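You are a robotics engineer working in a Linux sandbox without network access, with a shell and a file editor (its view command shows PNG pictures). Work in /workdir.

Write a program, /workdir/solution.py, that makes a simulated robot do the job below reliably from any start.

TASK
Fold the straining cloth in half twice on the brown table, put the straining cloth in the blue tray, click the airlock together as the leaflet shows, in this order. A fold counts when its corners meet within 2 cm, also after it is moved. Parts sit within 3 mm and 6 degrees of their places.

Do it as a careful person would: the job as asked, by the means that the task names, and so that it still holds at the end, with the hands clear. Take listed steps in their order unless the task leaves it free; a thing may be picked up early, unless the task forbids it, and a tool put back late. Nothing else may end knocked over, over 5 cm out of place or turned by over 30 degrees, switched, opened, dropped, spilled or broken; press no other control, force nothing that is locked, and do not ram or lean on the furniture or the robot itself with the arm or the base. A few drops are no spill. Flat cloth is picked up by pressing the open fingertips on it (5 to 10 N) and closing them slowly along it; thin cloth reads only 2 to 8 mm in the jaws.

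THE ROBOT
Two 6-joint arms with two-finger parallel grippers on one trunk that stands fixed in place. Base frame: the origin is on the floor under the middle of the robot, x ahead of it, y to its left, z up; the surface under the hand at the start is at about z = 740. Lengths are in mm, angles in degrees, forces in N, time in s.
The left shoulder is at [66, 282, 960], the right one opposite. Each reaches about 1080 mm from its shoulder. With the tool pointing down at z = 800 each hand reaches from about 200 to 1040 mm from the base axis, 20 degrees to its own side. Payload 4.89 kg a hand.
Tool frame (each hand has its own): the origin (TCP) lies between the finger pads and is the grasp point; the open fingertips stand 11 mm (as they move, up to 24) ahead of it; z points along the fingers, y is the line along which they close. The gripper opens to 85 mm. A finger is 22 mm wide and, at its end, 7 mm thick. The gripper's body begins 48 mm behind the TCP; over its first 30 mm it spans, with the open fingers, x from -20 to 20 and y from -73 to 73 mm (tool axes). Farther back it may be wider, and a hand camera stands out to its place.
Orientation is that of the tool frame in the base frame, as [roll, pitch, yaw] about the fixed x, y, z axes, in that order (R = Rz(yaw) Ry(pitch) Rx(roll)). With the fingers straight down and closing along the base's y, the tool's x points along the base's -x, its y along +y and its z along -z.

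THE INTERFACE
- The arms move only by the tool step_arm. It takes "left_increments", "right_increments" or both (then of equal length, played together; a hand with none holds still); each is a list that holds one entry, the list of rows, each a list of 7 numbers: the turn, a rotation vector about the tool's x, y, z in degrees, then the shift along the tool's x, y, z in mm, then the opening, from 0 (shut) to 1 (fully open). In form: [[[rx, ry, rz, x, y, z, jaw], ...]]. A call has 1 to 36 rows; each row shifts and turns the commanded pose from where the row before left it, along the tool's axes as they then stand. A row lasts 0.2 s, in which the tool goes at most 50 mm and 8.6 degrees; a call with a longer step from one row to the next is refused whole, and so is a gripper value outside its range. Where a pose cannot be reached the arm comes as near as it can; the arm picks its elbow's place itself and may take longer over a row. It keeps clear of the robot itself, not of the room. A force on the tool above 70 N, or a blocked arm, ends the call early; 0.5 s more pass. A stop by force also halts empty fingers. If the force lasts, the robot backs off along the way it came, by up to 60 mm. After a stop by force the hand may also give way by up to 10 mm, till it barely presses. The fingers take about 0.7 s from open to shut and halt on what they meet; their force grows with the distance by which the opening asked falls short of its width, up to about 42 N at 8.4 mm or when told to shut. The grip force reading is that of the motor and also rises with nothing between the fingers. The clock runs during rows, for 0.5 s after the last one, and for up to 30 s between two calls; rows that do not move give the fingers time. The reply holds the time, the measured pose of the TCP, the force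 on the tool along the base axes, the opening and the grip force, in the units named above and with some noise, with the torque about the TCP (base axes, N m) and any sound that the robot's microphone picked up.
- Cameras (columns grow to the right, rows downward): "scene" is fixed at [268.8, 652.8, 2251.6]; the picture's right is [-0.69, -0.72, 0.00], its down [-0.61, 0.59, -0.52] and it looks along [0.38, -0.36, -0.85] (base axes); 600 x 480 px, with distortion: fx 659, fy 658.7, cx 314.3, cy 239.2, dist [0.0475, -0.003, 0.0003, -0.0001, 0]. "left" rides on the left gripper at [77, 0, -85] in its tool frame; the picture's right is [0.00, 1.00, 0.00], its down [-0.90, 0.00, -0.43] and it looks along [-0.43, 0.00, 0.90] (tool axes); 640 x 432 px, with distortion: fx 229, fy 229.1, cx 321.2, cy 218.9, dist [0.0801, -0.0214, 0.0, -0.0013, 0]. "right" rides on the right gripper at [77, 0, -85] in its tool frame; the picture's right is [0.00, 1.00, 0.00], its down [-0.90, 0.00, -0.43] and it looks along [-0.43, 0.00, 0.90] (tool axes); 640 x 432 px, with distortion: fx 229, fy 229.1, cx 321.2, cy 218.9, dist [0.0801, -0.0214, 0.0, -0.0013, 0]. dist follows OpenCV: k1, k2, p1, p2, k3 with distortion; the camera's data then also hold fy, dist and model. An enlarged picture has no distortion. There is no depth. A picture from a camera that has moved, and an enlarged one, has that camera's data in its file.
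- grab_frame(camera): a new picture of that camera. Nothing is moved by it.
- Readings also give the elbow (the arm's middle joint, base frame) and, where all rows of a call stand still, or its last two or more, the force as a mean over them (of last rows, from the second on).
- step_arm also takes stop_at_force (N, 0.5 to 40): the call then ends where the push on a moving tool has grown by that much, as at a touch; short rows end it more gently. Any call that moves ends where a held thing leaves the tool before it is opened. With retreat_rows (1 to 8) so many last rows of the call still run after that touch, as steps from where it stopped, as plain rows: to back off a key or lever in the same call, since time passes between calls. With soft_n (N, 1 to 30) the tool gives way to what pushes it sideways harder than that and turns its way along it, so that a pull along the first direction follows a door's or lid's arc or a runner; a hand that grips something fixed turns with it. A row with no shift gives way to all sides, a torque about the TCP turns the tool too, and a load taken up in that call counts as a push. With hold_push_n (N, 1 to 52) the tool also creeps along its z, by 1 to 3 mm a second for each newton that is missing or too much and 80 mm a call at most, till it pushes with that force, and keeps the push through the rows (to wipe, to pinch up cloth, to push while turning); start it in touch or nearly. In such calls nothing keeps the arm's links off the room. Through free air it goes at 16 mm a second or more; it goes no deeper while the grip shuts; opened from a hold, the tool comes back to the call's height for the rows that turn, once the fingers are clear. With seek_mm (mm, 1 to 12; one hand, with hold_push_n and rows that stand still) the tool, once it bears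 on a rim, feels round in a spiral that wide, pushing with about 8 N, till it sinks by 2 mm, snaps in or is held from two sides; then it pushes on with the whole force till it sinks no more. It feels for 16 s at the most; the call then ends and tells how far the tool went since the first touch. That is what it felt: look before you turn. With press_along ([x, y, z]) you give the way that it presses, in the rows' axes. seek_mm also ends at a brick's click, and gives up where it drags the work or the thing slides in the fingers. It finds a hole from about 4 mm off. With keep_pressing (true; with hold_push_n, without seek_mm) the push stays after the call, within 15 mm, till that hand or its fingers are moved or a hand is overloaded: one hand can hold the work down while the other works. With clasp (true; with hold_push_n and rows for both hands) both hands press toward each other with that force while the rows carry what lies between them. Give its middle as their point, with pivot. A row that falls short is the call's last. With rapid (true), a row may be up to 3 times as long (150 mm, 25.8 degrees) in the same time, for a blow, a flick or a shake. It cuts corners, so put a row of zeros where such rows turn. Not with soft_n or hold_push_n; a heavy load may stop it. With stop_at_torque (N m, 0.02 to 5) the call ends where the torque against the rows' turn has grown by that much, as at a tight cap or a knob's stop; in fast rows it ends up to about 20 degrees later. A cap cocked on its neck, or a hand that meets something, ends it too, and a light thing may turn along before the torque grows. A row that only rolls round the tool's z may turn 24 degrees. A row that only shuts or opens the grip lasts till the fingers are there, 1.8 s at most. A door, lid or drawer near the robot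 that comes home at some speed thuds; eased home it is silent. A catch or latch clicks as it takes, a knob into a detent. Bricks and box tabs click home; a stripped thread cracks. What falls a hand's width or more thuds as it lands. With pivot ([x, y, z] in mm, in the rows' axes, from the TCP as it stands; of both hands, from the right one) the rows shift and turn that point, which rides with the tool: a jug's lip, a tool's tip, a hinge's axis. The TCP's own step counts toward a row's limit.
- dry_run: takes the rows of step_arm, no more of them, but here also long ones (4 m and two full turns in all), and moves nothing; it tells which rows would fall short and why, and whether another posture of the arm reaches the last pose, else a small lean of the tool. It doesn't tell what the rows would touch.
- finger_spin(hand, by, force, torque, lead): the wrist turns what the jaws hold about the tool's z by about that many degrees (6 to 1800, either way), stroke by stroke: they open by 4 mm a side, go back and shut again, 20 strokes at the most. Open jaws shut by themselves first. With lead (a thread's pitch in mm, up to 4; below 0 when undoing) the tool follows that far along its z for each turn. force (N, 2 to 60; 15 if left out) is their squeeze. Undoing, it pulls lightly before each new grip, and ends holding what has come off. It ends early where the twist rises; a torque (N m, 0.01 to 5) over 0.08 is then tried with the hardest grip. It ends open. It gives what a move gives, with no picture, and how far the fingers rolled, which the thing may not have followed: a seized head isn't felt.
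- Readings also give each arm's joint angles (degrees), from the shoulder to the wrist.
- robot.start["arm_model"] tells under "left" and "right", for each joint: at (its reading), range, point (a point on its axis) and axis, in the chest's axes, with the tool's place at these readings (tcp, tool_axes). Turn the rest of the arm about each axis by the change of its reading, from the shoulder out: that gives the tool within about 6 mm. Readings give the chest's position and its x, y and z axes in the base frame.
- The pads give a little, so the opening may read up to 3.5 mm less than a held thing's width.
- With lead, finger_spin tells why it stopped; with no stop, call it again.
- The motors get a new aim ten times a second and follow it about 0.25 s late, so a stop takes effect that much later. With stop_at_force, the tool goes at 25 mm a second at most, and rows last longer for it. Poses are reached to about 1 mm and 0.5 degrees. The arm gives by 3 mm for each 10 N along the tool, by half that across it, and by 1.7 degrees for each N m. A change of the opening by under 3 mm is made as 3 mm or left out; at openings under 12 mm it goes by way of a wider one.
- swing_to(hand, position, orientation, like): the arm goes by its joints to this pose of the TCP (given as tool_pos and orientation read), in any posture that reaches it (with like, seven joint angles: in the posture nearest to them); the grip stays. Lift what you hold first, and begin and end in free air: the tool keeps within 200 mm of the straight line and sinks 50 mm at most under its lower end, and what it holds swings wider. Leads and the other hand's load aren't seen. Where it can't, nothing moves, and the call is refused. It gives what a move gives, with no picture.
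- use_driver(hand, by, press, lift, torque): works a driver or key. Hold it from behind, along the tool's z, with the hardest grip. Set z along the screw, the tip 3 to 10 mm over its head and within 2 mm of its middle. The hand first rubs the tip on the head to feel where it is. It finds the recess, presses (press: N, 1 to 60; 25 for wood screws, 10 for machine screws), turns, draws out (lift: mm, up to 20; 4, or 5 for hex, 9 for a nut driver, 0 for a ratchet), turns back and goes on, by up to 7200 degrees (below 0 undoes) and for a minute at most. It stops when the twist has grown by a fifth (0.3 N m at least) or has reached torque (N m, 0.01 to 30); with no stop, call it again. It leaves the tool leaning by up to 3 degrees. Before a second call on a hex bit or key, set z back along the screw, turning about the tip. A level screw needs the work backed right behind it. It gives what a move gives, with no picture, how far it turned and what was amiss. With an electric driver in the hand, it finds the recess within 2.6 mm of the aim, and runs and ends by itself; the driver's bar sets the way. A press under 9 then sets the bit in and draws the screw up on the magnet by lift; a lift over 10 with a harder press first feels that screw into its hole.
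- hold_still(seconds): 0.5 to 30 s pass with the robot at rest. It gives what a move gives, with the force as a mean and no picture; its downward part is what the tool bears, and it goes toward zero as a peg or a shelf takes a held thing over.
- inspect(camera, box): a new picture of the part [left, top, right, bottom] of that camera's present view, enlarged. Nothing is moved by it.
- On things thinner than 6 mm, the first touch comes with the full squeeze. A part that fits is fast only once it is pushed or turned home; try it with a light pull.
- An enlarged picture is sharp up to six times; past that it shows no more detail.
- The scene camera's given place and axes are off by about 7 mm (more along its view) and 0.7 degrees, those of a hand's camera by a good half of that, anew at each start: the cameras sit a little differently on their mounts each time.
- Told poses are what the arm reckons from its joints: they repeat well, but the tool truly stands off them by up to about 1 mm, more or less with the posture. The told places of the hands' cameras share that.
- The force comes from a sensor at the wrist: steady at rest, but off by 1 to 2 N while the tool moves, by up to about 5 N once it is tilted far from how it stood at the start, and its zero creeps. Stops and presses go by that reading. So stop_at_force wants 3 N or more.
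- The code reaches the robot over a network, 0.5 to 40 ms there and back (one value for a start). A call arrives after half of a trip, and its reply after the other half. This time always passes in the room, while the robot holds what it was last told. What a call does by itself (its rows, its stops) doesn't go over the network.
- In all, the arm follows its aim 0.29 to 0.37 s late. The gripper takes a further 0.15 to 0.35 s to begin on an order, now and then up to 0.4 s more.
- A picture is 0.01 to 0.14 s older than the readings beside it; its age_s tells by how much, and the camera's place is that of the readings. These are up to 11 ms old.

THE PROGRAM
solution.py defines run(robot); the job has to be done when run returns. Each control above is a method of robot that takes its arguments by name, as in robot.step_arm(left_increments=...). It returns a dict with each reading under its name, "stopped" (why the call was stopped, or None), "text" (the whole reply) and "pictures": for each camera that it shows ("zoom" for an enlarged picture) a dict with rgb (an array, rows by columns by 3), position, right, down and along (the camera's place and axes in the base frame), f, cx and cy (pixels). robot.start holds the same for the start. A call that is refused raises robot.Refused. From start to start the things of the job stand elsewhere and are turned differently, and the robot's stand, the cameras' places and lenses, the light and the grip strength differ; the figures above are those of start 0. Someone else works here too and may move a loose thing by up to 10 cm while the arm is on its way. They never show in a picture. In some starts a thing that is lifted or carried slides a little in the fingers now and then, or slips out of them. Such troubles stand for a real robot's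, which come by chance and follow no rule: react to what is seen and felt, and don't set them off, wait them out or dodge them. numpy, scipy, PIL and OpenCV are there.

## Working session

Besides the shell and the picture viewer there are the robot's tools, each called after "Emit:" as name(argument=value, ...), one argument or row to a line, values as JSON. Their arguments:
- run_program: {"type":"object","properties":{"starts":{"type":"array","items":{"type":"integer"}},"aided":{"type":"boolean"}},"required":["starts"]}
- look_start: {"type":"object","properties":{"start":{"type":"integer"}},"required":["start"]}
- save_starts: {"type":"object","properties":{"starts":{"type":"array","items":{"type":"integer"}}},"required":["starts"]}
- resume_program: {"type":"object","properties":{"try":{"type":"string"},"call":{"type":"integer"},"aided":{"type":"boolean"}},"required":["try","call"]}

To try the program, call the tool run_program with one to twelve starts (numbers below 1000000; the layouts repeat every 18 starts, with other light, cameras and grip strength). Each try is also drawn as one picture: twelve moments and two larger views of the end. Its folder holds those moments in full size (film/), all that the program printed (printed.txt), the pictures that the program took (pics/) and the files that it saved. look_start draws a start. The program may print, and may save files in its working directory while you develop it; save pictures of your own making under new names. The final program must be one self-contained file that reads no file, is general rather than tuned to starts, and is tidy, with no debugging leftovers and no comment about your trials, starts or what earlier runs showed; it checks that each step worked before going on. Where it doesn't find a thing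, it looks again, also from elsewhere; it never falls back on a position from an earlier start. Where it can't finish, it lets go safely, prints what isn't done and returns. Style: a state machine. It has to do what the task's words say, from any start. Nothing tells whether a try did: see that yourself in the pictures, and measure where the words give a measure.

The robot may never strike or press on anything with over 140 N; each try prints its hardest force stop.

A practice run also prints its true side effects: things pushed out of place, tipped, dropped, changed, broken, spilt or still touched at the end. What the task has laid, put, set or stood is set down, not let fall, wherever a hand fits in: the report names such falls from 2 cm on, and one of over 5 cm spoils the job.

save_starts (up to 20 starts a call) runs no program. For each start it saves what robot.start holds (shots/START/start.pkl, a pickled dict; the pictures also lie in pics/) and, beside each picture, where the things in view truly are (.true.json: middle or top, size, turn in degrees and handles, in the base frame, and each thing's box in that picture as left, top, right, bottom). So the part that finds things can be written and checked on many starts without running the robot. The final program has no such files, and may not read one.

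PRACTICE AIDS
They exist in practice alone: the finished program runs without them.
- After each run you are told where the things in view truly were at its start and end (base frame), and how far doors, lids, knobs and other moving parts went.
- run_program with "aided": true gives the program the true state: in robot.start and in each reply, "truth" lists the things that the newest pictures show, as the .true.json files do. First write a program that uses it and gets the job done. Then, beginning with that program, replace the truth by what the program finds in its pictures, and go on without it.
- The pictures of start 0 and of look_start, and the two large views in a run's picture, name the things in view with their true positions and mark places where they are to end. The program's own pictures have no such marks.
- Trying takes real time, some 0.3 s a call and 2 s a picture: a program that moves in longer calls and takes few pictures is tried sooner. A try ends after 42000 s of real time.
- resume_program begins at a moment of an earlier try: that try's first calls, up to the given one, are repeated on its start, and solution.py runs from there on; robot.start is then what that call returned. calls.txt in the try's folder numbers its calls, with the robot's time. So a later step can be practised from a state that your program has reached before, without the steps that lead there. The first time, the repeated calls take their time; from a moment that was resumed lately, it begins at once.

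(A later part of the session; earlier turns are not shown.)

```bash
cd /workdir && cat src/p2_vision.py
```

```text
# ---------------------------------------------------------------- finding things

CLOTH = 334.0                      # side of the cloth
TRAY, TRAY_RIM = 230.0, TABLE + 22
JAR_RADIUS, LID_RADIUS, GROMMET_RADIUS, LID_TOP = 52.0, 46.0, 11.0, TABLE + 127
BLOCK_RADIUS, BLOCK_TOP = 43.0, TABLE + 24
CHAMBER_RADIUS, CHAMBER_TOP = 17.0, TABLE + 76
BELL_RADIUS, BELL_HEIGHT = 10.0, 32.0
CAP_RADIUS, CAP_HEIGHT = 19.5, 16.0
AIRLOCK_TOP = LID_TOP + 61


def disc(radius):
    reach = np.arange(-int(radius), int(radius) + 1)
    return (np.hypot(*np.meshgrid(reach, reach)) <= radius).astype(np.uint8)


def cylinder(centre, radius, top, foot=TABLE):
    return np.array([vec(centre + radius * toward(a), z) for a in range(0, 360, 15) for z in (foot, top)])


def on_its_side(radius, length, angle):
    rim = radius * np.array([toward(a) for a in range(0, 360, 15)])
    return np.array([vec(turned((end, across), angle), TABLE + radius + up)
                     for across, up in rim for end in (-length / 2, length / 2)])


class Plan:
    """A view redrawn as from straight above for things at height z; columns run along x, rows along y."""

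    def __init__(self, view, low, high, z, step=1.0):
        self.view, self.low, self.z, self.step = view, vec(*low), z, step
        self.x, self.y = np.meshgrid(np.arange(low[0], high[0], step), np.arange(low[1], high[1], step))
        pixels = view.pixels(np.dstack([self.x, self.y, np.full_like(self.x, z)])).astype(np.float32)
        self.seen = ((pixels > 1) & (pixels < vec(*view.rgb.shape[1::-1]) - 2)).all(2)
        rgb = cv2.GaussianBlur(view.rgb.astype(np.float32), (0, 0), 1)
        rgb = cv2.remap(rgb, pixels[..., 0], pixels[..., 1], cv2.INTER_LINEAR, borderMode=cv2.BORDER_REPLICATE)
        self.red, self.green, self.blue = np.log(rgb + 4).transpose(2, 0, 1)
        # Warmth hardly changes between sun and shade. It is 0 for the wood, about -0.2 for white and beige things.
        self.warmth = self.red - 1.5 * self.green + 0.5 * self.blue
        self.coolness = self.blue - self.red
        brownish = self.seen & (self.coolness < -0.25)
        if brownish.any():
            self.warmth -= np.percentile(self.warmth[brownish], 75, method='nearest')
            self.coolness -= np.median(self.coolness[brownish & (abs(self.warmth) < 0.05)])
        self.warmth[(rgb[..., 0] > 248) & (rgb[..., 1] < 224) & (rgb[..., 1] > 140)] = 0   # wood, its red overexposed
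        self.bluish = self.seen & (self.coolness > 0.8)
        self.pale = self.seen & (self.warmth < -0.12) & ~self.bluish

    @classmethod
    def around(cls, view, place, radius, step=0.5):
        return cls(view, place[:2] - radius, place[:2] + radius, place[2], step)

    def place(self, cells):
        return self.low + self.step * np.asarray(cells, float)

    def peak(self, image):
        return self.place(np.unravel_index(image.argmax(), image.shape)[::-1])

    def sample(self, image, places):
        cells = ((places - self.low) / self.step).astype(np.float32)
        return cv2.remap(image.astype(np.float32), cells[..., 0], cells[..., 1], cv2.INTER_LINEAR,
                         borderMode=cv2.BORDER_REPLICATE)

    def mean_within(self, image, radius, hole=0):
        kernel = disc(radius / self.step).astype(np.float32)
        if hole:
            inner = disc(hole / self.step)
            kernel -= np.pad(inner, (len(kernel) - len(inner)) // 2)
        return cv2.filter2D(image.astype(np.float32), -1, kernel / kernel.sum())

    def hidden_by(self, solids):
        mask = np.zeros(self.x.shape, np.uint8)
        for points in solids:
            cells = np.clip((self.view.shadow(points, self.z) - self.low) / self.step, -1e4, 1e4)
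            cv2.fillConvexPoly(mask, cv2.convexHull(cells.astype(np.int32)), 1)
        return mask > 0

    def outlines(self, mask, grain=2):
        """Outlines of the patches in a mask, largest first; gaps and specks finer than grain are dropped."""
        kernel = disc(grain / self.step)
        mask = cv2.morphologyEx(cv2.morphologyEx(mask.astype(np.uint8), cv2.MORPH_CLOSE, kernel), cv2.MORPH_OPEN, kernel)
        found = cv2.findContours(mask, cv2.RETR_EXTERNAL, cv2.CHAIN_APPROX_NONE)[0]
        return sorted((self.place(c[:, 0]).astype(np.float32) for c in found if len(c) > 12), key=area, reverse=True)

    def circle(self, image, centre, radius, slack):
        """The middle of a circle of about that radius at which the image falls off outward, or None."""
        rays = np.array([toward(a) for a in range(0, 360, 4)])
        for slack in (slack, 2.5):
            radii = np.arange(radius - slack, radius + slack, 0.25)
            profiles = self.sample(image, centre + rays[:, None] * radii[:, None])
            rim = centre + rays * radii[gaussian_filter1d(profiles, 3, axis=1, order=1).argmin(1)][:, None]
            fit = least_squares(lambda c: np.linalg.norm(rim - c[:2], axis=1) - c[2], vec(centre, radius),
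                                loss='cauchy', f_scale=0.5)
            centre, found = fit.x[:2], fit.x[2]
            radius = float(np.clip(found, 0.85 * radius, 1.15 * radius))
        return centre if np.mean(abs(fit.fun) < 0.8) > 0.55 and found == radius else None


def area(outline):
    return cv2.contourArea(np.float32(outline))


def centroid(outline):
    moments = cv2.moments(np.float32(outline))
    return vec(moments['m10'], moments['m01']) / max(moments['m00'], 1e-9)


def bounding_box(outline):
    """Middle, heading of the longer side, length and width."""
    middle, sides, angle = cv2.minAreaRect(np.float32(outline))
    return vec(*middle), wrap(angle if sides[0] > sides[1] else angle + 90, 180), max(sides), min(sides)


def find_table_edge(view, low, high):
    """The x of the table's front edge: the strongest change of colour that runs all along y."""
    plan = Plan(view, low, high, TABLE, 0.5)
    hue = plan.red - 2 * plan.green + plan.blue
    change = sum(weight * abs(gaussian_filter1d(gaussian_filter1d(image, 8, axis=0), 2, axis=1, order=1))
                 for weight, image in ((2, hue), (1, plan.green)))
    change = np.minimum(change, 0.12).mean(0) * (plan.seen.mean(0) > 0.9)
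    return float(plan.x[0, change.argmax()]) if change.max() > 2.5 * np.median(change[-80:]) else None


def find_tray(view, low, high):
    """The tray's middle and its heading (within 45 degrees of x)."""
    plan = Plan(view, low, high, TRAY_RIM)
    patches = plan.outlines(plan.bluish)
    for count in range(1, min(len(patches), 3) + 1):   # the cloth may cut the blue into several patches
        middle, angle, length, width = bounding_box(np.vstack(patches[:count]))
        if abs(length - TRAY) < 18 and abs(width - TRAY) < 18:
            return middle, wrap(angle, 90)
    return None


def find_cap(view, low, high, z=TABLE + CAP_HEIGHT / 2):
    """The red patch of the cap's size that has wood all round it."""
    plan = Plan(view, low, high, z, 0.5)
    for outline in plan.outlines(plan.seen & (plan.warmth > 0.4)):
        middle, _, length, width = bounding_box(outline)
        ring = centroid(outline) + (length / 2 + 6) * np.array([[toward(a) for a in range(0, 360, 10)]])
        if 33 < width < 46 and length < 62 and plan.sample(plan.pale, ring).mean() < 0.6:
            return centroid(outline)
    return None


def white_patches(plan, grain):
    """Outlines of small patches that are lighter than their ground, each with a doubt: those that only their
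    coolness parts from something beige are less sure."""
    for doubt, coolness in ((0, -1), (0.25, 0.35), (0.25, 0.42), (0.25, 0.49)):
        for outline in plan.outlines(plan.pale & (plan.coolness > coolness), grain):
            middle = centroid(outline)
            inside, ring = (middle + scale * (outline[None] - middle) for scale in (0.3, 1.6))
            if (200 < area(outline) < 1600 and plan.sample(np.pad(plan.seen[2:-2, 2:-2], 2), outline[None]).all()
                    and np.median(plan.sample(plan.blue, inside)) > np.median(plan.sample(plan.blue, ring)) + 0.25):
                yield doubt, outline


def likeness(plan, outline, solid):
    """How well an outline matches a solid that is given about the origin, and where the solid then is."""
    middle, hull = centroid(outline), cv2.convexHull(outline)
    model = cv2.convexHull(np.float32(plan.view.shadow(solid + vec(middle, 0), plan.z)))[:, 0]
    shift = middle - centroid(model)
    shared = cv2.intersectConvexConvex(np.float32(model + shift), hull)[0]
    return shared / (area(model) + area(hull) - shared) * area(outline) / area(hull), middle + shift


def find_bell(view, low, high):
    """The patch that best matches the bell, upright or, if the match is close, on its side."""
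    plan = Plan(view, low, high, TABLE + BELL_HEIGHT / 2, 0.5)
    solids = [(0, cylinder(0, BELL_RADIUS, TABLE + BELL_HEIGHT))]
    solids += [(0.25, on_its_side(BELL_RADIUS, BELL_HEIGHT, angle)) for angle in range(0, 180, 15)]
    matches = [(score - max(doubts), place) for doubt, outline in white_patches(plan, 2) for rarity, solid in solids
               for doubts, (score, place) in [((doubt, rarity), likeness(plan, outline, solid))]]
    score, place = max(matches, key=lambda match: match[0], default=(0, None))
    return place if score > 0.53 else None


def find_lying_bell(view, low, high):
    """Seen from straight above: the bell's middle and the heading of its chamfered top, if it lies on its side."""
    plan = Plan(view, low, high, TABLE + BELL_RADIUS, 0.25)
    for _, outline in white_patches(plan, 0.75):
        middle, angle, _, _ = bounding_box(outline)
        score, place = likeness(plan, outline, on_its_side(BELL_RADIUS, BELL_HEIGHT, angle))
        if score > max(0.8, likeness(plan, outline, cylinder(0, BELL_RADIUS, TABLE + BELL_HEIGHT))[0]):
            corners = [((outline - middle) @ toward(angle + turn)).max() for turn in (-45, 45, 135, 225)]
            return place, angle + 180 * (sum(corners[:2]) > sum(corners[2:]))
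    return None


def find_jar(view, low, high, bare):
    """The middle of the jar's round pale lid; while that is bare, the middle of its dark grommet."""
    plan = Plan(view, low, high, LID_TOP)
    plain = plan.pale & (abs(plan.blue - cv2.medianBlur(plan.blue, 5)) < 0.1)
    face = plan.mean_within(plain, LID_RADIUS - 4, 26)
    spot = plan.mean_within(plan.red, 18, 12) - plan.mean_within(plan.red, 11)
    rim = np.clip(plan.mean_within(plan.blue, LID_RADIUS - 1, LID_RADIUS - 6)
                  - plan.mean_within(plan.blue, LID_RADIUS + 6, LID_RADIUS + 1), 0, 1)
    score = np.where(face > 0.8, rim + 0.5 * np.clip(spot, 0, 1), 0)
    if score.max() < 0.3:
        return None
    guess = plan.peak(np.where(score > score.max() - 0.3, spot, 0) if bare else score)
    close = Plan.around(view, vec(guess, LID_TOP), LID_RADIUS + 12)
    return close.circle(-close.red, guess, GROMMET_RADIUS, 4) if bare else close.circle(close.blue, guess, LID_RADIUS, 5)


def find_block(view, low, high, solids):
    """The middle of the block in which the chamber stands."""
    plan = Plan(view, low, high, BLOCK_TOP)
    yellow = plan.green - plan.blue
    tan = plan.seen & (plan.warmth < -0.06) & (yellow > np.median(yellow[plan.seen]) + 0.06)
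    free = ~plan.hidden_by(solids)
    score = np.where(plan.mean_within((tan | plan.pale) & free, 27) > 0.8,
                     plan.mean_within(tan & free, 31) - plan.mean_within((tan | plan.pale) & free, 62, 46), 0)
    if score.max() < 0.15:
        return None
    return plan.place(np.argwhere(score > score.max() - 0.05).mean(0)[::-1])


def find_chamber(view, place):
    """The middle of the chamber's rim, seen from straight above it against the yellowish block."""
    plan = Plan.around(view, vec(place, CHAMBER_TOP), 50)
    clear = plan.blue - plan.green
    score = plan.mean_within(clear, CHAMBER_RADIUS, 9) - plan.mean_within(clear, CHAMBER_RADIUS + 5, CHAMBER_RADIUS + 1)
    score[np.hypot(plan.x - place[0], plan.y - place[1]) > 25] = 0
    return plan.circle(clear, plan.peak(score), CHAMBER_RADIUS, 3) if score.max() > 0.08 else None


def filled_share(view, place, radius, foot, top):
    """How much of the outline that an upright part would have there shows something other than wood."""
    plan = Plan.around(view, vec(place, (foot + top) / 2), 75, 1)
    inside = plan.hidden_by([cylinder(place, radius - 3, top - 2, foot + 2)]) & plan.seen
    return np.mean(abs(plan.warmth[inside]) > 0.07)


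def mount_error(sightings, z):
    """How a camera sits off its told mount, from where one thing at height z appeared in several views.
    Gives the error and the largest disagreement that is left."""
    def misses(unknown):
        views = [View(view.picture, view.tool_axes, unknown[:6]) for view, _ in sightings]
        rays = [view.axes.T @ (vec(place, z) - view.position) for view, place in sightings]
        return np.ravel([new.shadow(new.position + new.axes @ ray, z) - unknown[6:] for new, ray in zip(views, rays)])

    spread = vec(3, 3, 3, 0.3, 0.3, 0.3)
    fit = least_squares(lambda unknown: vec(misses(unknown) / 0.3, unknown[:6] / spread),
                        vec(np.zeros(6), sightings[-1][1]))
    return fit.x[:6], abs(misses(fit.x)).max()


# ---------------------------------------------------------------- the cloth's outline

class Edge:
    """A stretch of the outline between two of its corners, named as seen from outside the cloth."""

    def __init__(self, outline, i, j):
        self.left, self.right = outline.corner(i), outline.corner(j)
        self.middle, self.length = (self.left + self.right) / 2, norm(self.right - self.left)
        self.inward = left_of(unit(self.right - self.left))
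        offsets = (outline.stretch(i, j) - self.left) @ self.inward
        self.clean = abs(offsets).max() < 16 and all(abs(outline.turn[k] - 88) < 26 for k in (i, j))
        squareness = sum(0.5 * min(outline.sharp[k], 75) - 0.6 * abs(outline.turn[k] - 90) for k in (i, j))
        # How much it looks like one of the cloth's own edges; those facing the robot were drawn out last.
        self.merit = min(self.length, 315) - 1.5 * max(0, -offsets.min() - 8) + squareness + 45 * self.inward[0]


class Outline:
    """The cloth's outline, counterclockwise, a point for each mm."""

    def __init__(self, points):
        points = points if cv2.contourArea(points, True) > 0 else points[::-1]
        points = gaussian_filter1d(points.astype(float), 1.5, axis=0, mode='wrap')
        run = np.r_[0, np.cumsum(np.linalg.norm(np.diff(points, axis=0), axis=1))]
        self.points = np.stack([np.interp(np.arange(run[-1]), run, points[:, k]) for k in (0, 1)], -1)
        self.cover = area(self.points) / CLOTH ** 2
        self.turn, self.sharp = self.bend(28), self.bend(9)
        pointed = self.turn + 0.5 * self.sharp
        self.corners = [i for i in np.flatnonzero(self.turn > 38)
                        if pointed[i] >= pointed.take(range(i - 22, i + 23), mode='wrap').max()]

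    def bend(self, span):
        before, after = (sign * (np.roll(self.points, -sign * span, 0) - self.points) @ [1, 1j] for sign in (-1, 1))
        return np.angle(after * before.conj(), deg=True)

    def stretch(self, i, j):
        return self.points.take(range(i, i + (j - i) % len(self.points) + 1), axis=0, mode='wrap')

    def corner(self, i):
        """Where the two sides at a corner meet."""
        sides = [self.stretch(i - 32, i - 6), self.stretch(i + 6, i + 32)]
        normals = np.array([np.linalg.svd(side - side.mean(0))[2][1] for side in sides])
        meet = np.linalg.lstsq(normals, [n @ side.mean(0) for n, side in zip(normals, sides)], rcond=None)[0]
        return meet if norm(meet - self.points[i]) < 7 else self.points[i]

    def outermost(self, way):
        """The corner that lies farthest along a direction."""
        return self.corner(int(np.argmax(self.points @ way)))

    def edges(self, shortest=140):
        pairs = [(i, j) for i in self.corners for j in self.corners
                 if shortest < norm(self.points[i] - self.points[j]) < CLOTH + 22
                 and (j - i) % len(self.points) < 0.55 * len(self.points)]
        return sorted((Edge(self, i, j) for i, j in pairs), key=lambda edge: -edge.merit)

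    def front(self):
        """The best edge of those that face the robot, or None."""
        return next((edge for edge in self.edges() if edge.inward[0] > 0.75), None)

    def is_oblong(self, length, width):
        sides = bounding_box(self.points)[2:]
        return area(self.points) > 0.86 * sides[0] * sides[1] and abs(vec(sides) - (length, width)).max() < 27

    def depth(self, place):
        return cv2.pointPolygonTest(np.float32(self.points), (float(place[0]), float(place[1])), True)

    def pinch_spot(self, corner, across, opening):
        """The place nearest to a corner at which both open fingertips stand on the cloth."""
        feet = [a * (opening / 2 + 4) * across + b * left_of(across) for a in (-1, 1) for b in (-7, 7)]
        steps = sorted((vec(a, b) for a in range(-90, 91, 3) for b in range(-90, 91, 3)), key=norm)
        for spot in corner + np.array(steps):
            if self.depth(spot) > 8 and all(self.depth(spot + foot) >= 5 for foot in feet):
                return spot
        return centroid(self.points)


def find_cloth(view, low, high, solids=(), least=6000, z=TABLE + 2):
    """The outline of the largest beige patch."""
    plan = Plan(view, low, high, z)
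    beige = plan.pale & (plan.warmth > -0.42) & ~plan.hidden_by(solids)
    return next((Outline(outline) for outline in plan.outlines(beige)[:1] if area(outline) > least), None)
```

```bash
cd /workdir && sed -n 1,450p src/p3_job.py
```

```text
# ---------------------------------------------------------------- at the table

TRAVEL = TABLE + 215               # fingertips at this height pass over everything
REST = {'left': Pose((640, 330, 990), -20), 'right': Pose((640, -400, 990), 0)}
# Each hand's share of the table, and the places from which its camera looks over it.
REGION = {'left': ((560, -20), (1120, 480)), 'right': ((560, -620), (1180, 110))}
LOOKOUTS = {'left': ((770, 230, 1105), (690, 100, 1060), (820, 340, 1060)),
            'right': ((820, -260, 1105), (780, -80, 1060), (860, -440, 1060))}


class Bench:
    """What is known of the table, and how the hands look for things and get about."""

    def __init__(self, robot):
        self.arms = Arms(robot)
        self.camera = {hand: Camera(self.arms, hand) for hand in HANDS}
        self.place = {}            # where each thing was last seen

    def travel(self, height=TRAVEL, **goals):
        """Take hands up, across and down to their goals."""
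        def above(hand, pose):
            return in_reach(hand, pose.at_height(max(pose.tip[2], height)))

        ways = {hand: [above(hand, self.arms.pose(hand)), above(hand, goal), goal] for hand, goal in goals.items()}
        if any(norm(self.arms.pose(hand).tip - goal.tip) + abs(self.arms.pose(hand).yaw - goal.yaw) > 3
               or goal.jaw not in (None, self.arms.jaw[hand]) for hand, goal in goals.items()):
            self.arms.move(ways)

    def use(self, hand, goal):
        """Take one hand to a goal, with the other out of its way."""
        self.travel(**{other: REST[other] for other in HANDS if other != hand})
        self.travel(**{hand: goal})

    def search(self, hand, name, find, back=0):
        """Look over a hand's share of the table from one lookout after another, until find gives something."""
        for lookout in LOOKOUTS[hand]:
            self.use(hand, in_reach(hand, Pose(lookout).moved(-back, 0, 0)))
            found = find(self.camera[hand].look(*REGION[hand], TABLE), *REGION[hand])
            if found is not None:
                return found
        raise Trouble(f'the {name} is not to be seen')

    def look_down(self, hand, place, height, radius, find, turn=0, aside=(0, 0)):
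        """Look at a place from above, with the hand turned that far; gives the view and what find makes of it."""
        if norm(place[:2] - self.place['jar']) < 230:
            height = max(height, AIRLOCK_TOP + 12 + CAMERA_UP - place[2])
        self.use(hand, self.camera[hand].hover(place + vec(aside, 0), height, bearing(hand, place) + turn))
        view = self.camera[hand].look_at(place, radius)
        return view, find(view, place[:2] - radius, place[:2] + radius)

    def locate(self, hand, name, z, radius, find, height=220):
        """Where a thing is now, seen from close by. Someone may have moved it since it was last seen."""
        for reach, turn in ((0, 0), (115, 0), (0, 0), (115, 45), (0, 45), (115, -45), (0, -45)):
            place = vec(self.place[name], z)
            found = self.look_down(hand, place, height, radius + reach, find, turn)[1]
            if found is not None:
                self.place[name] = found
                if not reach and norm(found - place[:2]) < 20:
                    return found
        raise Trouble(f'the {name} is not where it was')

    def calibrate(self, hand, name, z, radius, find, height):
        """Find how a camera sits on its hand by looking at one thing from several heights and sides."""
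        self.camera[hand].error = np.zeros(6)
        place = vec(self.place[name], z)
        sightings = [self.look_down(hand, place, height + up, radius, find, SIDE[hand] * turn, aside)
                     for up, turn, aside in ((120, 0, (-60, -130 * SIDE[hand])), (180, 0, (0, 0)),
                                             (0, -90, (0, 0)), (0, 0, (0, 0)), (0, 90, (0, 0)))]
        sightings = [sighting for sighting in sightings if sighting[1] is not None]
        if len(sightings) < 4:
            raise Trouble(f'the {name} was lost from sight')
        error, disagreement = mount_error(sightings, z)
        if disagreement > 1.5:
            raise Trouble(f'the views of the {name} disagree')
        self.camera[hand].error = error

    def locate_edge(self):
        for y in (-30, 60, -120):
            edge = self.look_down('right', vec(600, y, TABLE), 330, 80, find_table_edge, -bearing('right', (600, y)))[1]
            if edge is not None:
                return edge
        raise Trouble("the table's edge is not to be seen")

    def locate_tray(self):
        return self.search('right', 'tray', find_tray, back=55)

    def locate_jar(self, bare):
        return self.locate('left', 'jar', LID_TOP, 75, lambda *scene: find_jar(*scene, bare), 215)

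    def locate_chamber(self):
        def find(view, low, high):
            block = find_block(view, low, high, self.solids('jar'))
            close = block is not None and norm(block - (low + high) / 2) < 20
            return find_chamber(view, block) if close else block

        return self.locate('left', 'chamber', CHAMBER_TOP, 85, find, 240)

    def free_spot(self, spots):
        """The first of these spots that shows only wood."""
        def find(view, *_):
            return next((spot for spot in spots for plan in [Plan.around(view, vec(spot, TABLE), 32, 1)]
                         if plan.seen.all() and np.mean(abs(plan.warmth) > 0.12) < 0.01), None)

        return self.search('right', 'free spot', find)

    def obstacles(self, *names):
        shapes = {'jar': [(JAR_RADIUS, LID_TOP), (CAP_RADIUS, AIRLOCK_TOP)],
                  'chamber': [(BLOCK_RADIUS, BLOCK_TOP), (CHAMBER_RADIUS, CHAMBER_TOP)],
                  'bell': [(BELL_RADIUS, TABLE + BELL_HEIGHT)]}
        return [(self.place[name], radius, top) for name in names for radius, top in shapes[name]]

    def solids(self, *names):
        return [cylinder(centre, radius + 5, top + 2) for centre, radius, top in self.obstacles(*names)]

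    def clearance(self, pose, *names):
        """How far a hand in that pose stays from these things."""
        points = pose.hull()
        return min(np.maximum(np.linalg.norm(points[:, :2] - centre, axis=1) - radius, points[:, 2] - top).min()
                   for centre, radius, top in self.obstacles(*names))


# ---------------------------------------------------------------- handling the cloth

BITE = 19.0                        # how much of an overhanging edge goes between the fingers
INSET = 16.0                       # how far from a corner the middle of the fingers takes it
HELD = 0.8                         # the jaws read more than this with cloth between them
FOUR_LAYERS = 2.3                  # and more than this with the twice folded cloth


class ClothWork:
    """Ways of moving the cloth. It is laid out along a line that runs away from the robot."""

    def __init__(self, bench, edge):
        self.bench, self.arms, self.edge = bench, bench.arms, edge
        self.hold = {}             # for each hand that has the cloth: its y and its yaw

    @property
    def limit(self):
        """The cloth has to stay to the right of this y."""
        return min(self.bench.place['jar'][1] - JAR_RADIUS - 15, self.bench.place['chamber'][1] - BLOCK_RADIUS)

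    @property
    def line(self):
        return float(np.clip(self.limit - 190, -150, -70))

    @property
    def half_span(self):
        return (self.hold['left'][0] - self.hold['right'][0]) / 2

    def see(self):
        """The cloth's outline."""
        low, high = (self.edge - 25, -400), (1010, 170)
        for x, aside in ((775, -60), (720, 10), (820, -150)):
            self.bench.travel(left=REST['left'], right=Pose((x, self.line + aside, 1076), jaw=OPEN))
            view = self.bench.camera['right'].look(low, high, TABLE)
            outline = find_cloth(view, low, high, self.bench.solids('jar', 'chamber', 'bell'))
            if outline:
                return outline
        raise Trouble('the cloth is not to be seen')

    def see_corners(self):
        """The left and right corners of the end that lies near the table's edge, while the other is held up."""
        corners = []
        for hand, (y, _) in self.hold.items():
            low, high = (self.edge + 2, y - 80), (self.edge + 95, y + 70)
            view = self.bench.camera[hand].look(low, high, TABLE)
            outline = find_cloth(view, low, high, self.bench.solids('jar', 'chamber'), least=600)
            if not outline:
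                raise Trouble("the cloth's lower end is not to be seen")
            corners.append(outline.outermost(vec(-1, SIDE[hand])))
        return corners

    def check_hold(self):
        for hand in self.hold:
            if self.arms.width(hand) < HELD:
                raise Trouble(f'the {hand} hand has no cloth')

    def carry(self, *stations, step=35):
        """Take the cloth through stations: the way from the table's edge, the height and the fingers' forward lean."""
        self.arms.move({hand: [in_reach(hand, Pose((self.edge + x, y, TABLE + z), yaw, (lean, 0)), toward(0))
                               for x, z, lean in stations] for hand, (y, yaw) in self.hold.items()}, step=step)

    def release(self, opening, *shifts):
        """Open the jaws a little and wipe the fingers out of the cloth."""
        hands, self.hold = list(self.hold), {}
        self.arms.grip(hands, opening)
        self.arms.move({hand: [in_reach(hand, self.arms.pose(hand).moved(x, 0, z), toward(0)) for x, z in shifts]
                        for hand in hands}, step=10)

    def draw_on(self, end):
        """Draw the hanging cloth onto the table over its edge, which strokes it flat, and let go."""
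        self.carry((-50, 70, 0), (-5, 28, 0), (end - 90, 22, 0), (end - 25, 14, 0), (end, 7, 0))
        self.release(22, (22, 1), (22, 45))

    def pull_taut(self):
        """Part the hands until the cloth that hangs between them is straight."""
        poses = {hand: self.arms.pose(hand) for hand in HANDS}
        slack = min(80, 180 - norm(poses['left'].tip - poses['right'].tip) / 2)
        self.arms.touch({hand: [pose.moved(0, SIDE[hand] * slack, 0)] for hand, pose in poses.items()}, 3, step=4)
        self.centre_hold(norm(self.arms.pose('left').tip - self.arms.pose('right').tip) / 2 - 6)
        self.carry((-50, poses['left'].tip[2] - TABLE, 0))

    def centre_hold(self, half):
        """Centre the hands on the line, as far as that keeps the left one and its camera off the jar."""
        middle = min(self.line, self.limit - half - (40 if self.hold['left'][1] > 0 else 100))
        self.hold = {hand: (middle + SIDE[hand] * half, yaw) for hand, (_, yaw) in self.hold.items()}

    def pinch_pose(self, hand, outline, corner, other, yaw, opening):
        """A pose for a pinch as near to a corner as the jar and the chamber allow, or None."""
        for inset in range(0, 91, 15):
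            spot = outline.pinch_spot(corner + inset * unit(other - corner), toward(yaw + 90), opening)
            pose = Pose(vec(spot, TABLE + 20), yaw, jaw=opening)
            if not any(reachable(hand, pose.but(lean=lean * toward(bearing(hand, spot)))) for lean in (0, 10, 20)):
                return None
            pose = in_reach(hand, pose).standing(TABLE + 2.5)
            if self.bench.clearance(pose, 'jar', 'chamber') > 10:
                return pose
        return None

    def plan_pinch(self, outline, edges, opening):
        """Poses that pinch both ends of the first of these edges that the hands can take, closing across it."""
        for edge in edges:
            for left, right in ((edge.left, edge.right), (edge.right, edge.left)):
                facing = heading(left_of(right - left))
                for sides in ((90, 90), (-90, 90), (90, -90))[edge.length < 220:2 + (edge.length > 300)]:
                    poses = {hand: self.pinch_pose(hand, outline, corner, other, facing + side, opening)
                             for hand, corner, other, side in zip(HANDS, (left, right), (right, left), sides)}
                    if abs(facing) < 115 and all(poses.values()) and self.arms.can_move(
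                            {hand: [in_reach(hand, pose.at_height(TRAVEL)), pose] for hand, pose in poses.items()}):
                        return poses
        raise Trouble('no edge of the cloth is within reach')

    def pinch(self, poses):
        """Press the open fingertips on the cloth and close them slowly along it."""
        self.bench.travel(**{hand: pose.moved(0, 0, 50) for hand, pose in poses.items()})
        self.arms.move({hand: [pose.moved(0, 0, z) for z in (20, 7, 0)] for hand, pose in poses.items()})
        for hand, pose in poses.items():
            self.arms.press(hand, 7, [pose.jaw, *np.linspace(pose.jaw, 12, int(pose.jaw - 7) // 5), 0, 0, 0, 0])
        self.arms.move({hand: [self.arms.pose(hand).moved(0, 0, 28)] for hand in poses}, step=15)
        if min(map(self.arms.width, poses)) < HELD:
            self.arms.move({hand: [pose.moved(0, 0, 6)] for hand, pose in poses.items()}, step=15)
            raise Trouble('a pinch came up empty')

    def hang(self, height):
        """Lift the pinched cloth and bring it round till it hangs before the table's edge."""
        poses = {hand: self.arms.pose(hand) for hand in HANDS}
        span = (poses['left'].tip - poses['right'].tip)[:2]
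        start, turn, half = poses['right'].tip[:2] + span / 2, wrap(90 - heading(span)), norm(span) / 2 - 2
        self.hold = {hand: (pose.tip[1], 90 * np.sign(pose.yaw + turn)) for hand, pose in poses.items()}
        self.centre_hold(half)
        goal = vec(self.edge - 50, self.hold['right'][0] + half)

        def pose_at(hand, gone, turned_by, raised):
            tip = start + gone * (goal - start) + SIDE[hand] * half * unit(turned(span, turned_by * turn))
            yaw = poses[hand].yaw + turned_by * (self.hold[hand][1] - poses[hand].yaw)
            return in_reach(hand, Pose(vec(tip, TABLE + raised * height), yaw))

        stages = ((0, 0, 0.45), (0.15, 0.25, 0.75), (0.3, 0.5, 0.85), (0.45, 0.75, 0.92), (0.6, 1, 1), (1, 1, 1))
        self.arms.move({hand: [pose_at(hand, *stage) for stage in stages] for hand in HANDS})

    def slide(self, spots, yaw, opening, layers, pivot, track):
        """Press open hands on the cloth and move it as one piece: the pivot goes through places, with turns."""
        def poses_at(place, turn):
            return {hand: in_reach(hand, Pose(vec(place + turned(spot - pivot, turn), TABLE), yaw + turn, jaw=opening))
                    .standing(TABLE + layers + 1) for hand, spot in spots.items()}

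        poses = poses_at(pivot, 0)
        self.bench.travel(**{**REST, **{hand: pose.moved(0, 0, 25) for hand, pose in poses.items()}})
        self.arms.move({hand: [pose.moved(0, 0, 7), pose] for hand, pose in poses.items()})
        self.arms.grip(spots, *[opening] * 4, hold_push_n=4)
        sunk = {hand: self.arms.pose(hand).tip[2] - pose.tip[2] for hand, pose in poses.items()}
        self.arms.move({hand: [poses_at(*stage)[hand].moved(0, 0, sunk[hand]) for stage in track] for hand in spots},
                       step=14, hold_push_n=4)
        self.arms.move({hand: [self.arms.pose(hand).moved(*shift) for shift in ((0, 0, 20), (-20, 0, 110))]
                        for hand in spots}, step=25)

    def tow(self, spots, middle, inward, y, opening, layers, overhang=BITE + 2):
        """Slide the cloth till the side with that middle stands out over the table's edge, centred on y."""
        way, turn = vec(self.edge - overhang, y) - middle, -heading(inward)
        track = [(middle + share * way, share * turn) for share in (0.25, 0.5, 0.75, 1)]
        self.slide(spots, heading(inward), opening, layers, middle, track)

    def take_overhang(self, hold, layers):
        """Scoop up the side that droops over the table's edge with the lower fingers, and take it by its faces."""
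        def lower_tip_at(y, yaw, x, z, jaw, lean=62):
            pose = Pose((self.edge + x, y, TABLE + z), yaw, (lean, 0), jaw)
            return pose.moved(*(jaw / 2 * np.insert(toward(lean), 1, 0) + tip_short(jaw) * pose.axes[:, 2]))

        def approach(hand, y, yaw):
            return [Pose((self.edge - 25, y + 25 * SIDE[hand], TABLE + 150), yaw, jaw=64),
                    Pose((self.edge - 60, y + 12 * SIDE[hand], TABLE + 90), yaw, (35, 0), 64),
                    lower_tip_at(y, yaw, -68, -27, 64, 58), lower_tip_at(y, yaw, -30, -27, 64)]

        def scoop(y, yaw):
            stations = ((-14, -27, 64), (-4, -26, 64), (-8, -14, 54), (-9, -4, 42), (-4, -1, 28))
            return [lower_tip_at(y, yaw, *station) for station in stations] + [
                Pose((self.edge - 3, y, TABLE + 2 + layers / 2), yaw, (62, 0), 14)]

        ways = {hand: approach(hand, *each) for hand, each in hold.items()}
        self.bench.travel(TABLE + 150, **{hand: way[0] for hand, way in ways.items()})
        self.arms.move({hand: way[1:] for hand, way in ways.items()})
        self.arms.move({hand: scoop(*each) for hand, each in hold.items()}, step=4)
        self.arms.grip(hold, 0)
        for hand in 2 * list(hold):
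            if self.arms.width(hand) > 4 + layers:     # the edge stands across the jaws: tilt it up and close again
                self.arms.grip([hand], 26)
                self.arms.go(hand, self.arms.pose(hand).moved(-3, 0, 5), step=3)
                self.arms.grip([hand], 0)
        if not all(HELD < self.arms.width(hand) < 4 + layers for hand in hold):
            self.arms.grip(hold, 64)
            self.arms.move({hand: way[::-1] for hand, way in ways.items()})
            raise Trouble('the overhanging side was not taken flat')
        self.hold = hold

    def take_front(self, middle, inward, width, layers, y):
        """Tow the cloth to the table's edge and take both ends of the side that faces the robot."""
        if width > 0.75 * CLOTH:
            spots = {hand: middle + 48 * inward + SIDE[hand] * (width / 2 - 50) * left_of(inward) for hand in HANDS}
            self.tow(spots, middle, inward, y, 56, layers)
            self.take_overhang({hand: (y + SIDE[hand] * (width / 2 - INSET), 90) for hand in HANDS}, layers)
        else:                      # room for one hand on the cloth; side by side, the cameras have to point apart
            self.tow({'right': middle + 48 * inward}, middle, inward, y, OPEN, layers)
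            self.take_overhang({hand: (y + SIDE[hand] * (width / 2 - INSET), -90 * SIDE[hand]) for hand in HANDS}, layers)

    def hang_front(self):
        """Lift the held side till the cloth hangs before the table."""
        self.carry((-4, 30, 58), (-10, 120, 40), (-35, 260, 15), (-50, CLOTH + 20, 0), step=45)
        self.check_hold()

    def drape(self):
        """Draw the lower half onto the table and bring the held half back over it; gives the lower corners."""
        self.carry((-50, 80, 0), (-5, 32, 0), (165, 35, 0), (CLOTH - BITE, 85, 0))
        # Coming back low keeps the bend beyond the middle; the last pull rolls it into its place.
        self.carry((270, 108, 0), (210, 118, 8), (170, 106, 18), (138, 84, 28), step=25)
        self.check_hold()
        return self.see_corners()

    def lay_end(self, middle, inward, stations):
        """Bring the held side down till its middle lies there; stations are the way in from it, height and lean."""
        aside = self.half_span * left_of(inward)
        self.arms.move({hand: [in_reach(hand, Pose(vec(middle + SIDE[hand] * aside + x * inward, TABLE + z), yaw,
                                                   (lean, 0)), toward(0))
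                               for x, z, lean in stations] for hand, (_, yaw) in self.hold.items()}, step=15)

    def close_fold(self, middle, inward, layers):
        """Lay the held end on the lower one and draw the fingers out from under it."""
        self.lay_end(middle, inward, ((BITE + 54, 60, 38), (BITE + 28, 38, 46), (BITE + 11, 22, 50),
                                      (BITE + layers, 13 + layers, 50)))
        self.release(14 + layers, (-42, 4), (-60, 56))

    def put_down(self):
        """Lay down the cloth from wherever the hands have it."""
        if self.hold:
            self.arms.move({hand: [in_reach(hand, pose.at_height(max(pose.tip[2], TABLE + 200)))]
                            for hand in self.hold for pose in [self.arms.pose(hand)]})
            self.carry((-50, 340, 0))
            self.draw_on(290)


# ---------------------------------------------------------------- handling the airlock's parts

# top: of the part as it stands ready; bite: how far under its top the fingertips hold it;
# seated: its top once it is home; entry: how far it goes in; pressed_at: the opening that presses it home
Part = namedtuple('Part', 'name radius top bite seated entry pressed_at find')
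CHAMBER = Part('chamber', CHAMBER_RADIUS, CHAMBER_TOP, 33, LID_TOP + 52, 17, 20, None)
BELL = Part('bell', BELL_RADIUS, TABLE + BELL_HEIGHT, 9, LID_TOP + 55, 29, 0, find_bell)
CAP = Part('cap', CAP_RADIUS, TABLE + CAP_HEIGHT, 11, AIRLOCK_TOP, 7, 0, find_cap)
LYING_BELL = BELL._replace(top=TABLE + 2 * BELL_RADIUS)
TIPPING = -125.0                   # with its top toward this heading, the left hand can tip up a lying bell


def astride(place, z, yaw, lean, jaw):
    """A pose with a finger on each side of an upright part, their lowest corner at z; they lean along the yaw."""
    return Pose(vec(place + 0.2 * lean * toward(yaw), z), yaw, lean * toward(yaw), jaw).standing(z)


def lean_for(hand, place, z):
    """The least outward lean with which a hand gets astride a place, up to that height."""
    for lean in range(0, 50, 2):
        if reachable(hand, astride(place, z, bearing(hand, place), lean, 20)):
            return lean
    raise Trouble(f'the {hand} hand cannot reach {np.round(place)}')


class PartWork:
    """Ways of moving the airlock's parts."""

    def __init__(self, bench):
        self.bench, self.arms = bench, bench.arms
        self.grasp = None          # the hand that holds a part, the part, and the pose in which it took it

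    def locate(self, hand, part):
        """Where a part is, and the heading of its top if it lies on its side (else None)."""
        if part is CHAMBER:
            return self.bench.locate_chamber(), None
        try:
            place = self.bench.locate(hand, part.name, part.top, 50, part.find, 230)
        except Trouble:
            self.find_again(part)
            raise
        if part is BELL:           # far out, the camera gets straight above it only with the hand turned round
            turn = 150 * SIDE[hand] if norm(place - ARM_AXIS[hand][:2]) > 860 else 0
            lie = self.bench.look_down(hand, vec(place, TABLE + BELL_RADIUS), 240, 45, find_lying_bell, turn)[1]
            if lie:
                self.bench.place['bell'] = lie[0]
                return lie
        return place, None

    def find_again(self, part):
        """Search the whole table for a part that has got far from its place."""
        for hand in ('right', 'left'):
            with suppress(Trouble):
                self.bench.place[part.name] = self.bench.search(hand, part.name, part.find)
                return self.bench.locate(hand, part.name, part.top, 50, part.find, 230)
        raise Lost(f'the {part.name} is not on the table')

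    def plan_grip(self, hand, part, place, pointing, z, least_lean):
        """The plainest pose astride a part that keeps clear of the jar and the block; None if it is too far."""
        def clearance(pose):
            return self.bench.clearance(pose.but(jaw=pose.jaw + 22), 'jar', *['chamber'] * (part is not CHAMBER))

        def cluttered(yaw, jaw):
            return sum(filled_share(view, place + side * (jaw / 2 + 13) * toward(yaw + 90), 11, TABLE, TABLE + 8)
                       for side in (-1, 1))

        out = bearing(hand, place)
        ways = [(out + turn, 2 * part.radius, 0) for turn in range(-90, 91, 30)]
        if pointing is not None:   # by the sides or by the ends, wherever the fingers have bare wood
            view = self.bench.camera[hand].look_at(vec(place, TABLE), 50)
            ways = [(out + wrap(pointing + turn - out), jaw, 80 * cluttered(pointing + turn, jaw))
                    for turn, jaw in zip((0, 90, 180, 270), 2 * (2 * BELL_RADIUS, BELL_HEIGHT))]
        costs = {pose: cost + lean + abs(yaw - out) / 4 + 10 * max(0, 20 - clearance(pose))
                 for yaw, jaw, cost in ways for lean in range(least_lean, max(least_lean, 44) + 1, 2)
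                 for pose in [astride(place, z, yaw, lean, jaw)] if reachable(hand, pose.moved(0, 0, 40))}
        best = min(costs, key=costs.get, default=None)
        if best and clearance(best) < 3:
            raise Trouble(f'there is no room to take the {part.name}')
        return best

    def holding(self):
        if self.grasp and self.arms.width(self.grasp[0]) < self.grasp[2].jaw - 3:
            self.grasp = None
        return self.grasp is not None

    def take(self, hand, part, pose):
        """Make sure that a part is still under the fingers, close on it and lift it clear."""
        wide = pose.but(jaw=pose.jaw + 22)
        self.bench.travel(**{hand: in_reach(hand, wide.moved(0, 0, part.top + 12 - pose.tip[2]))})
```

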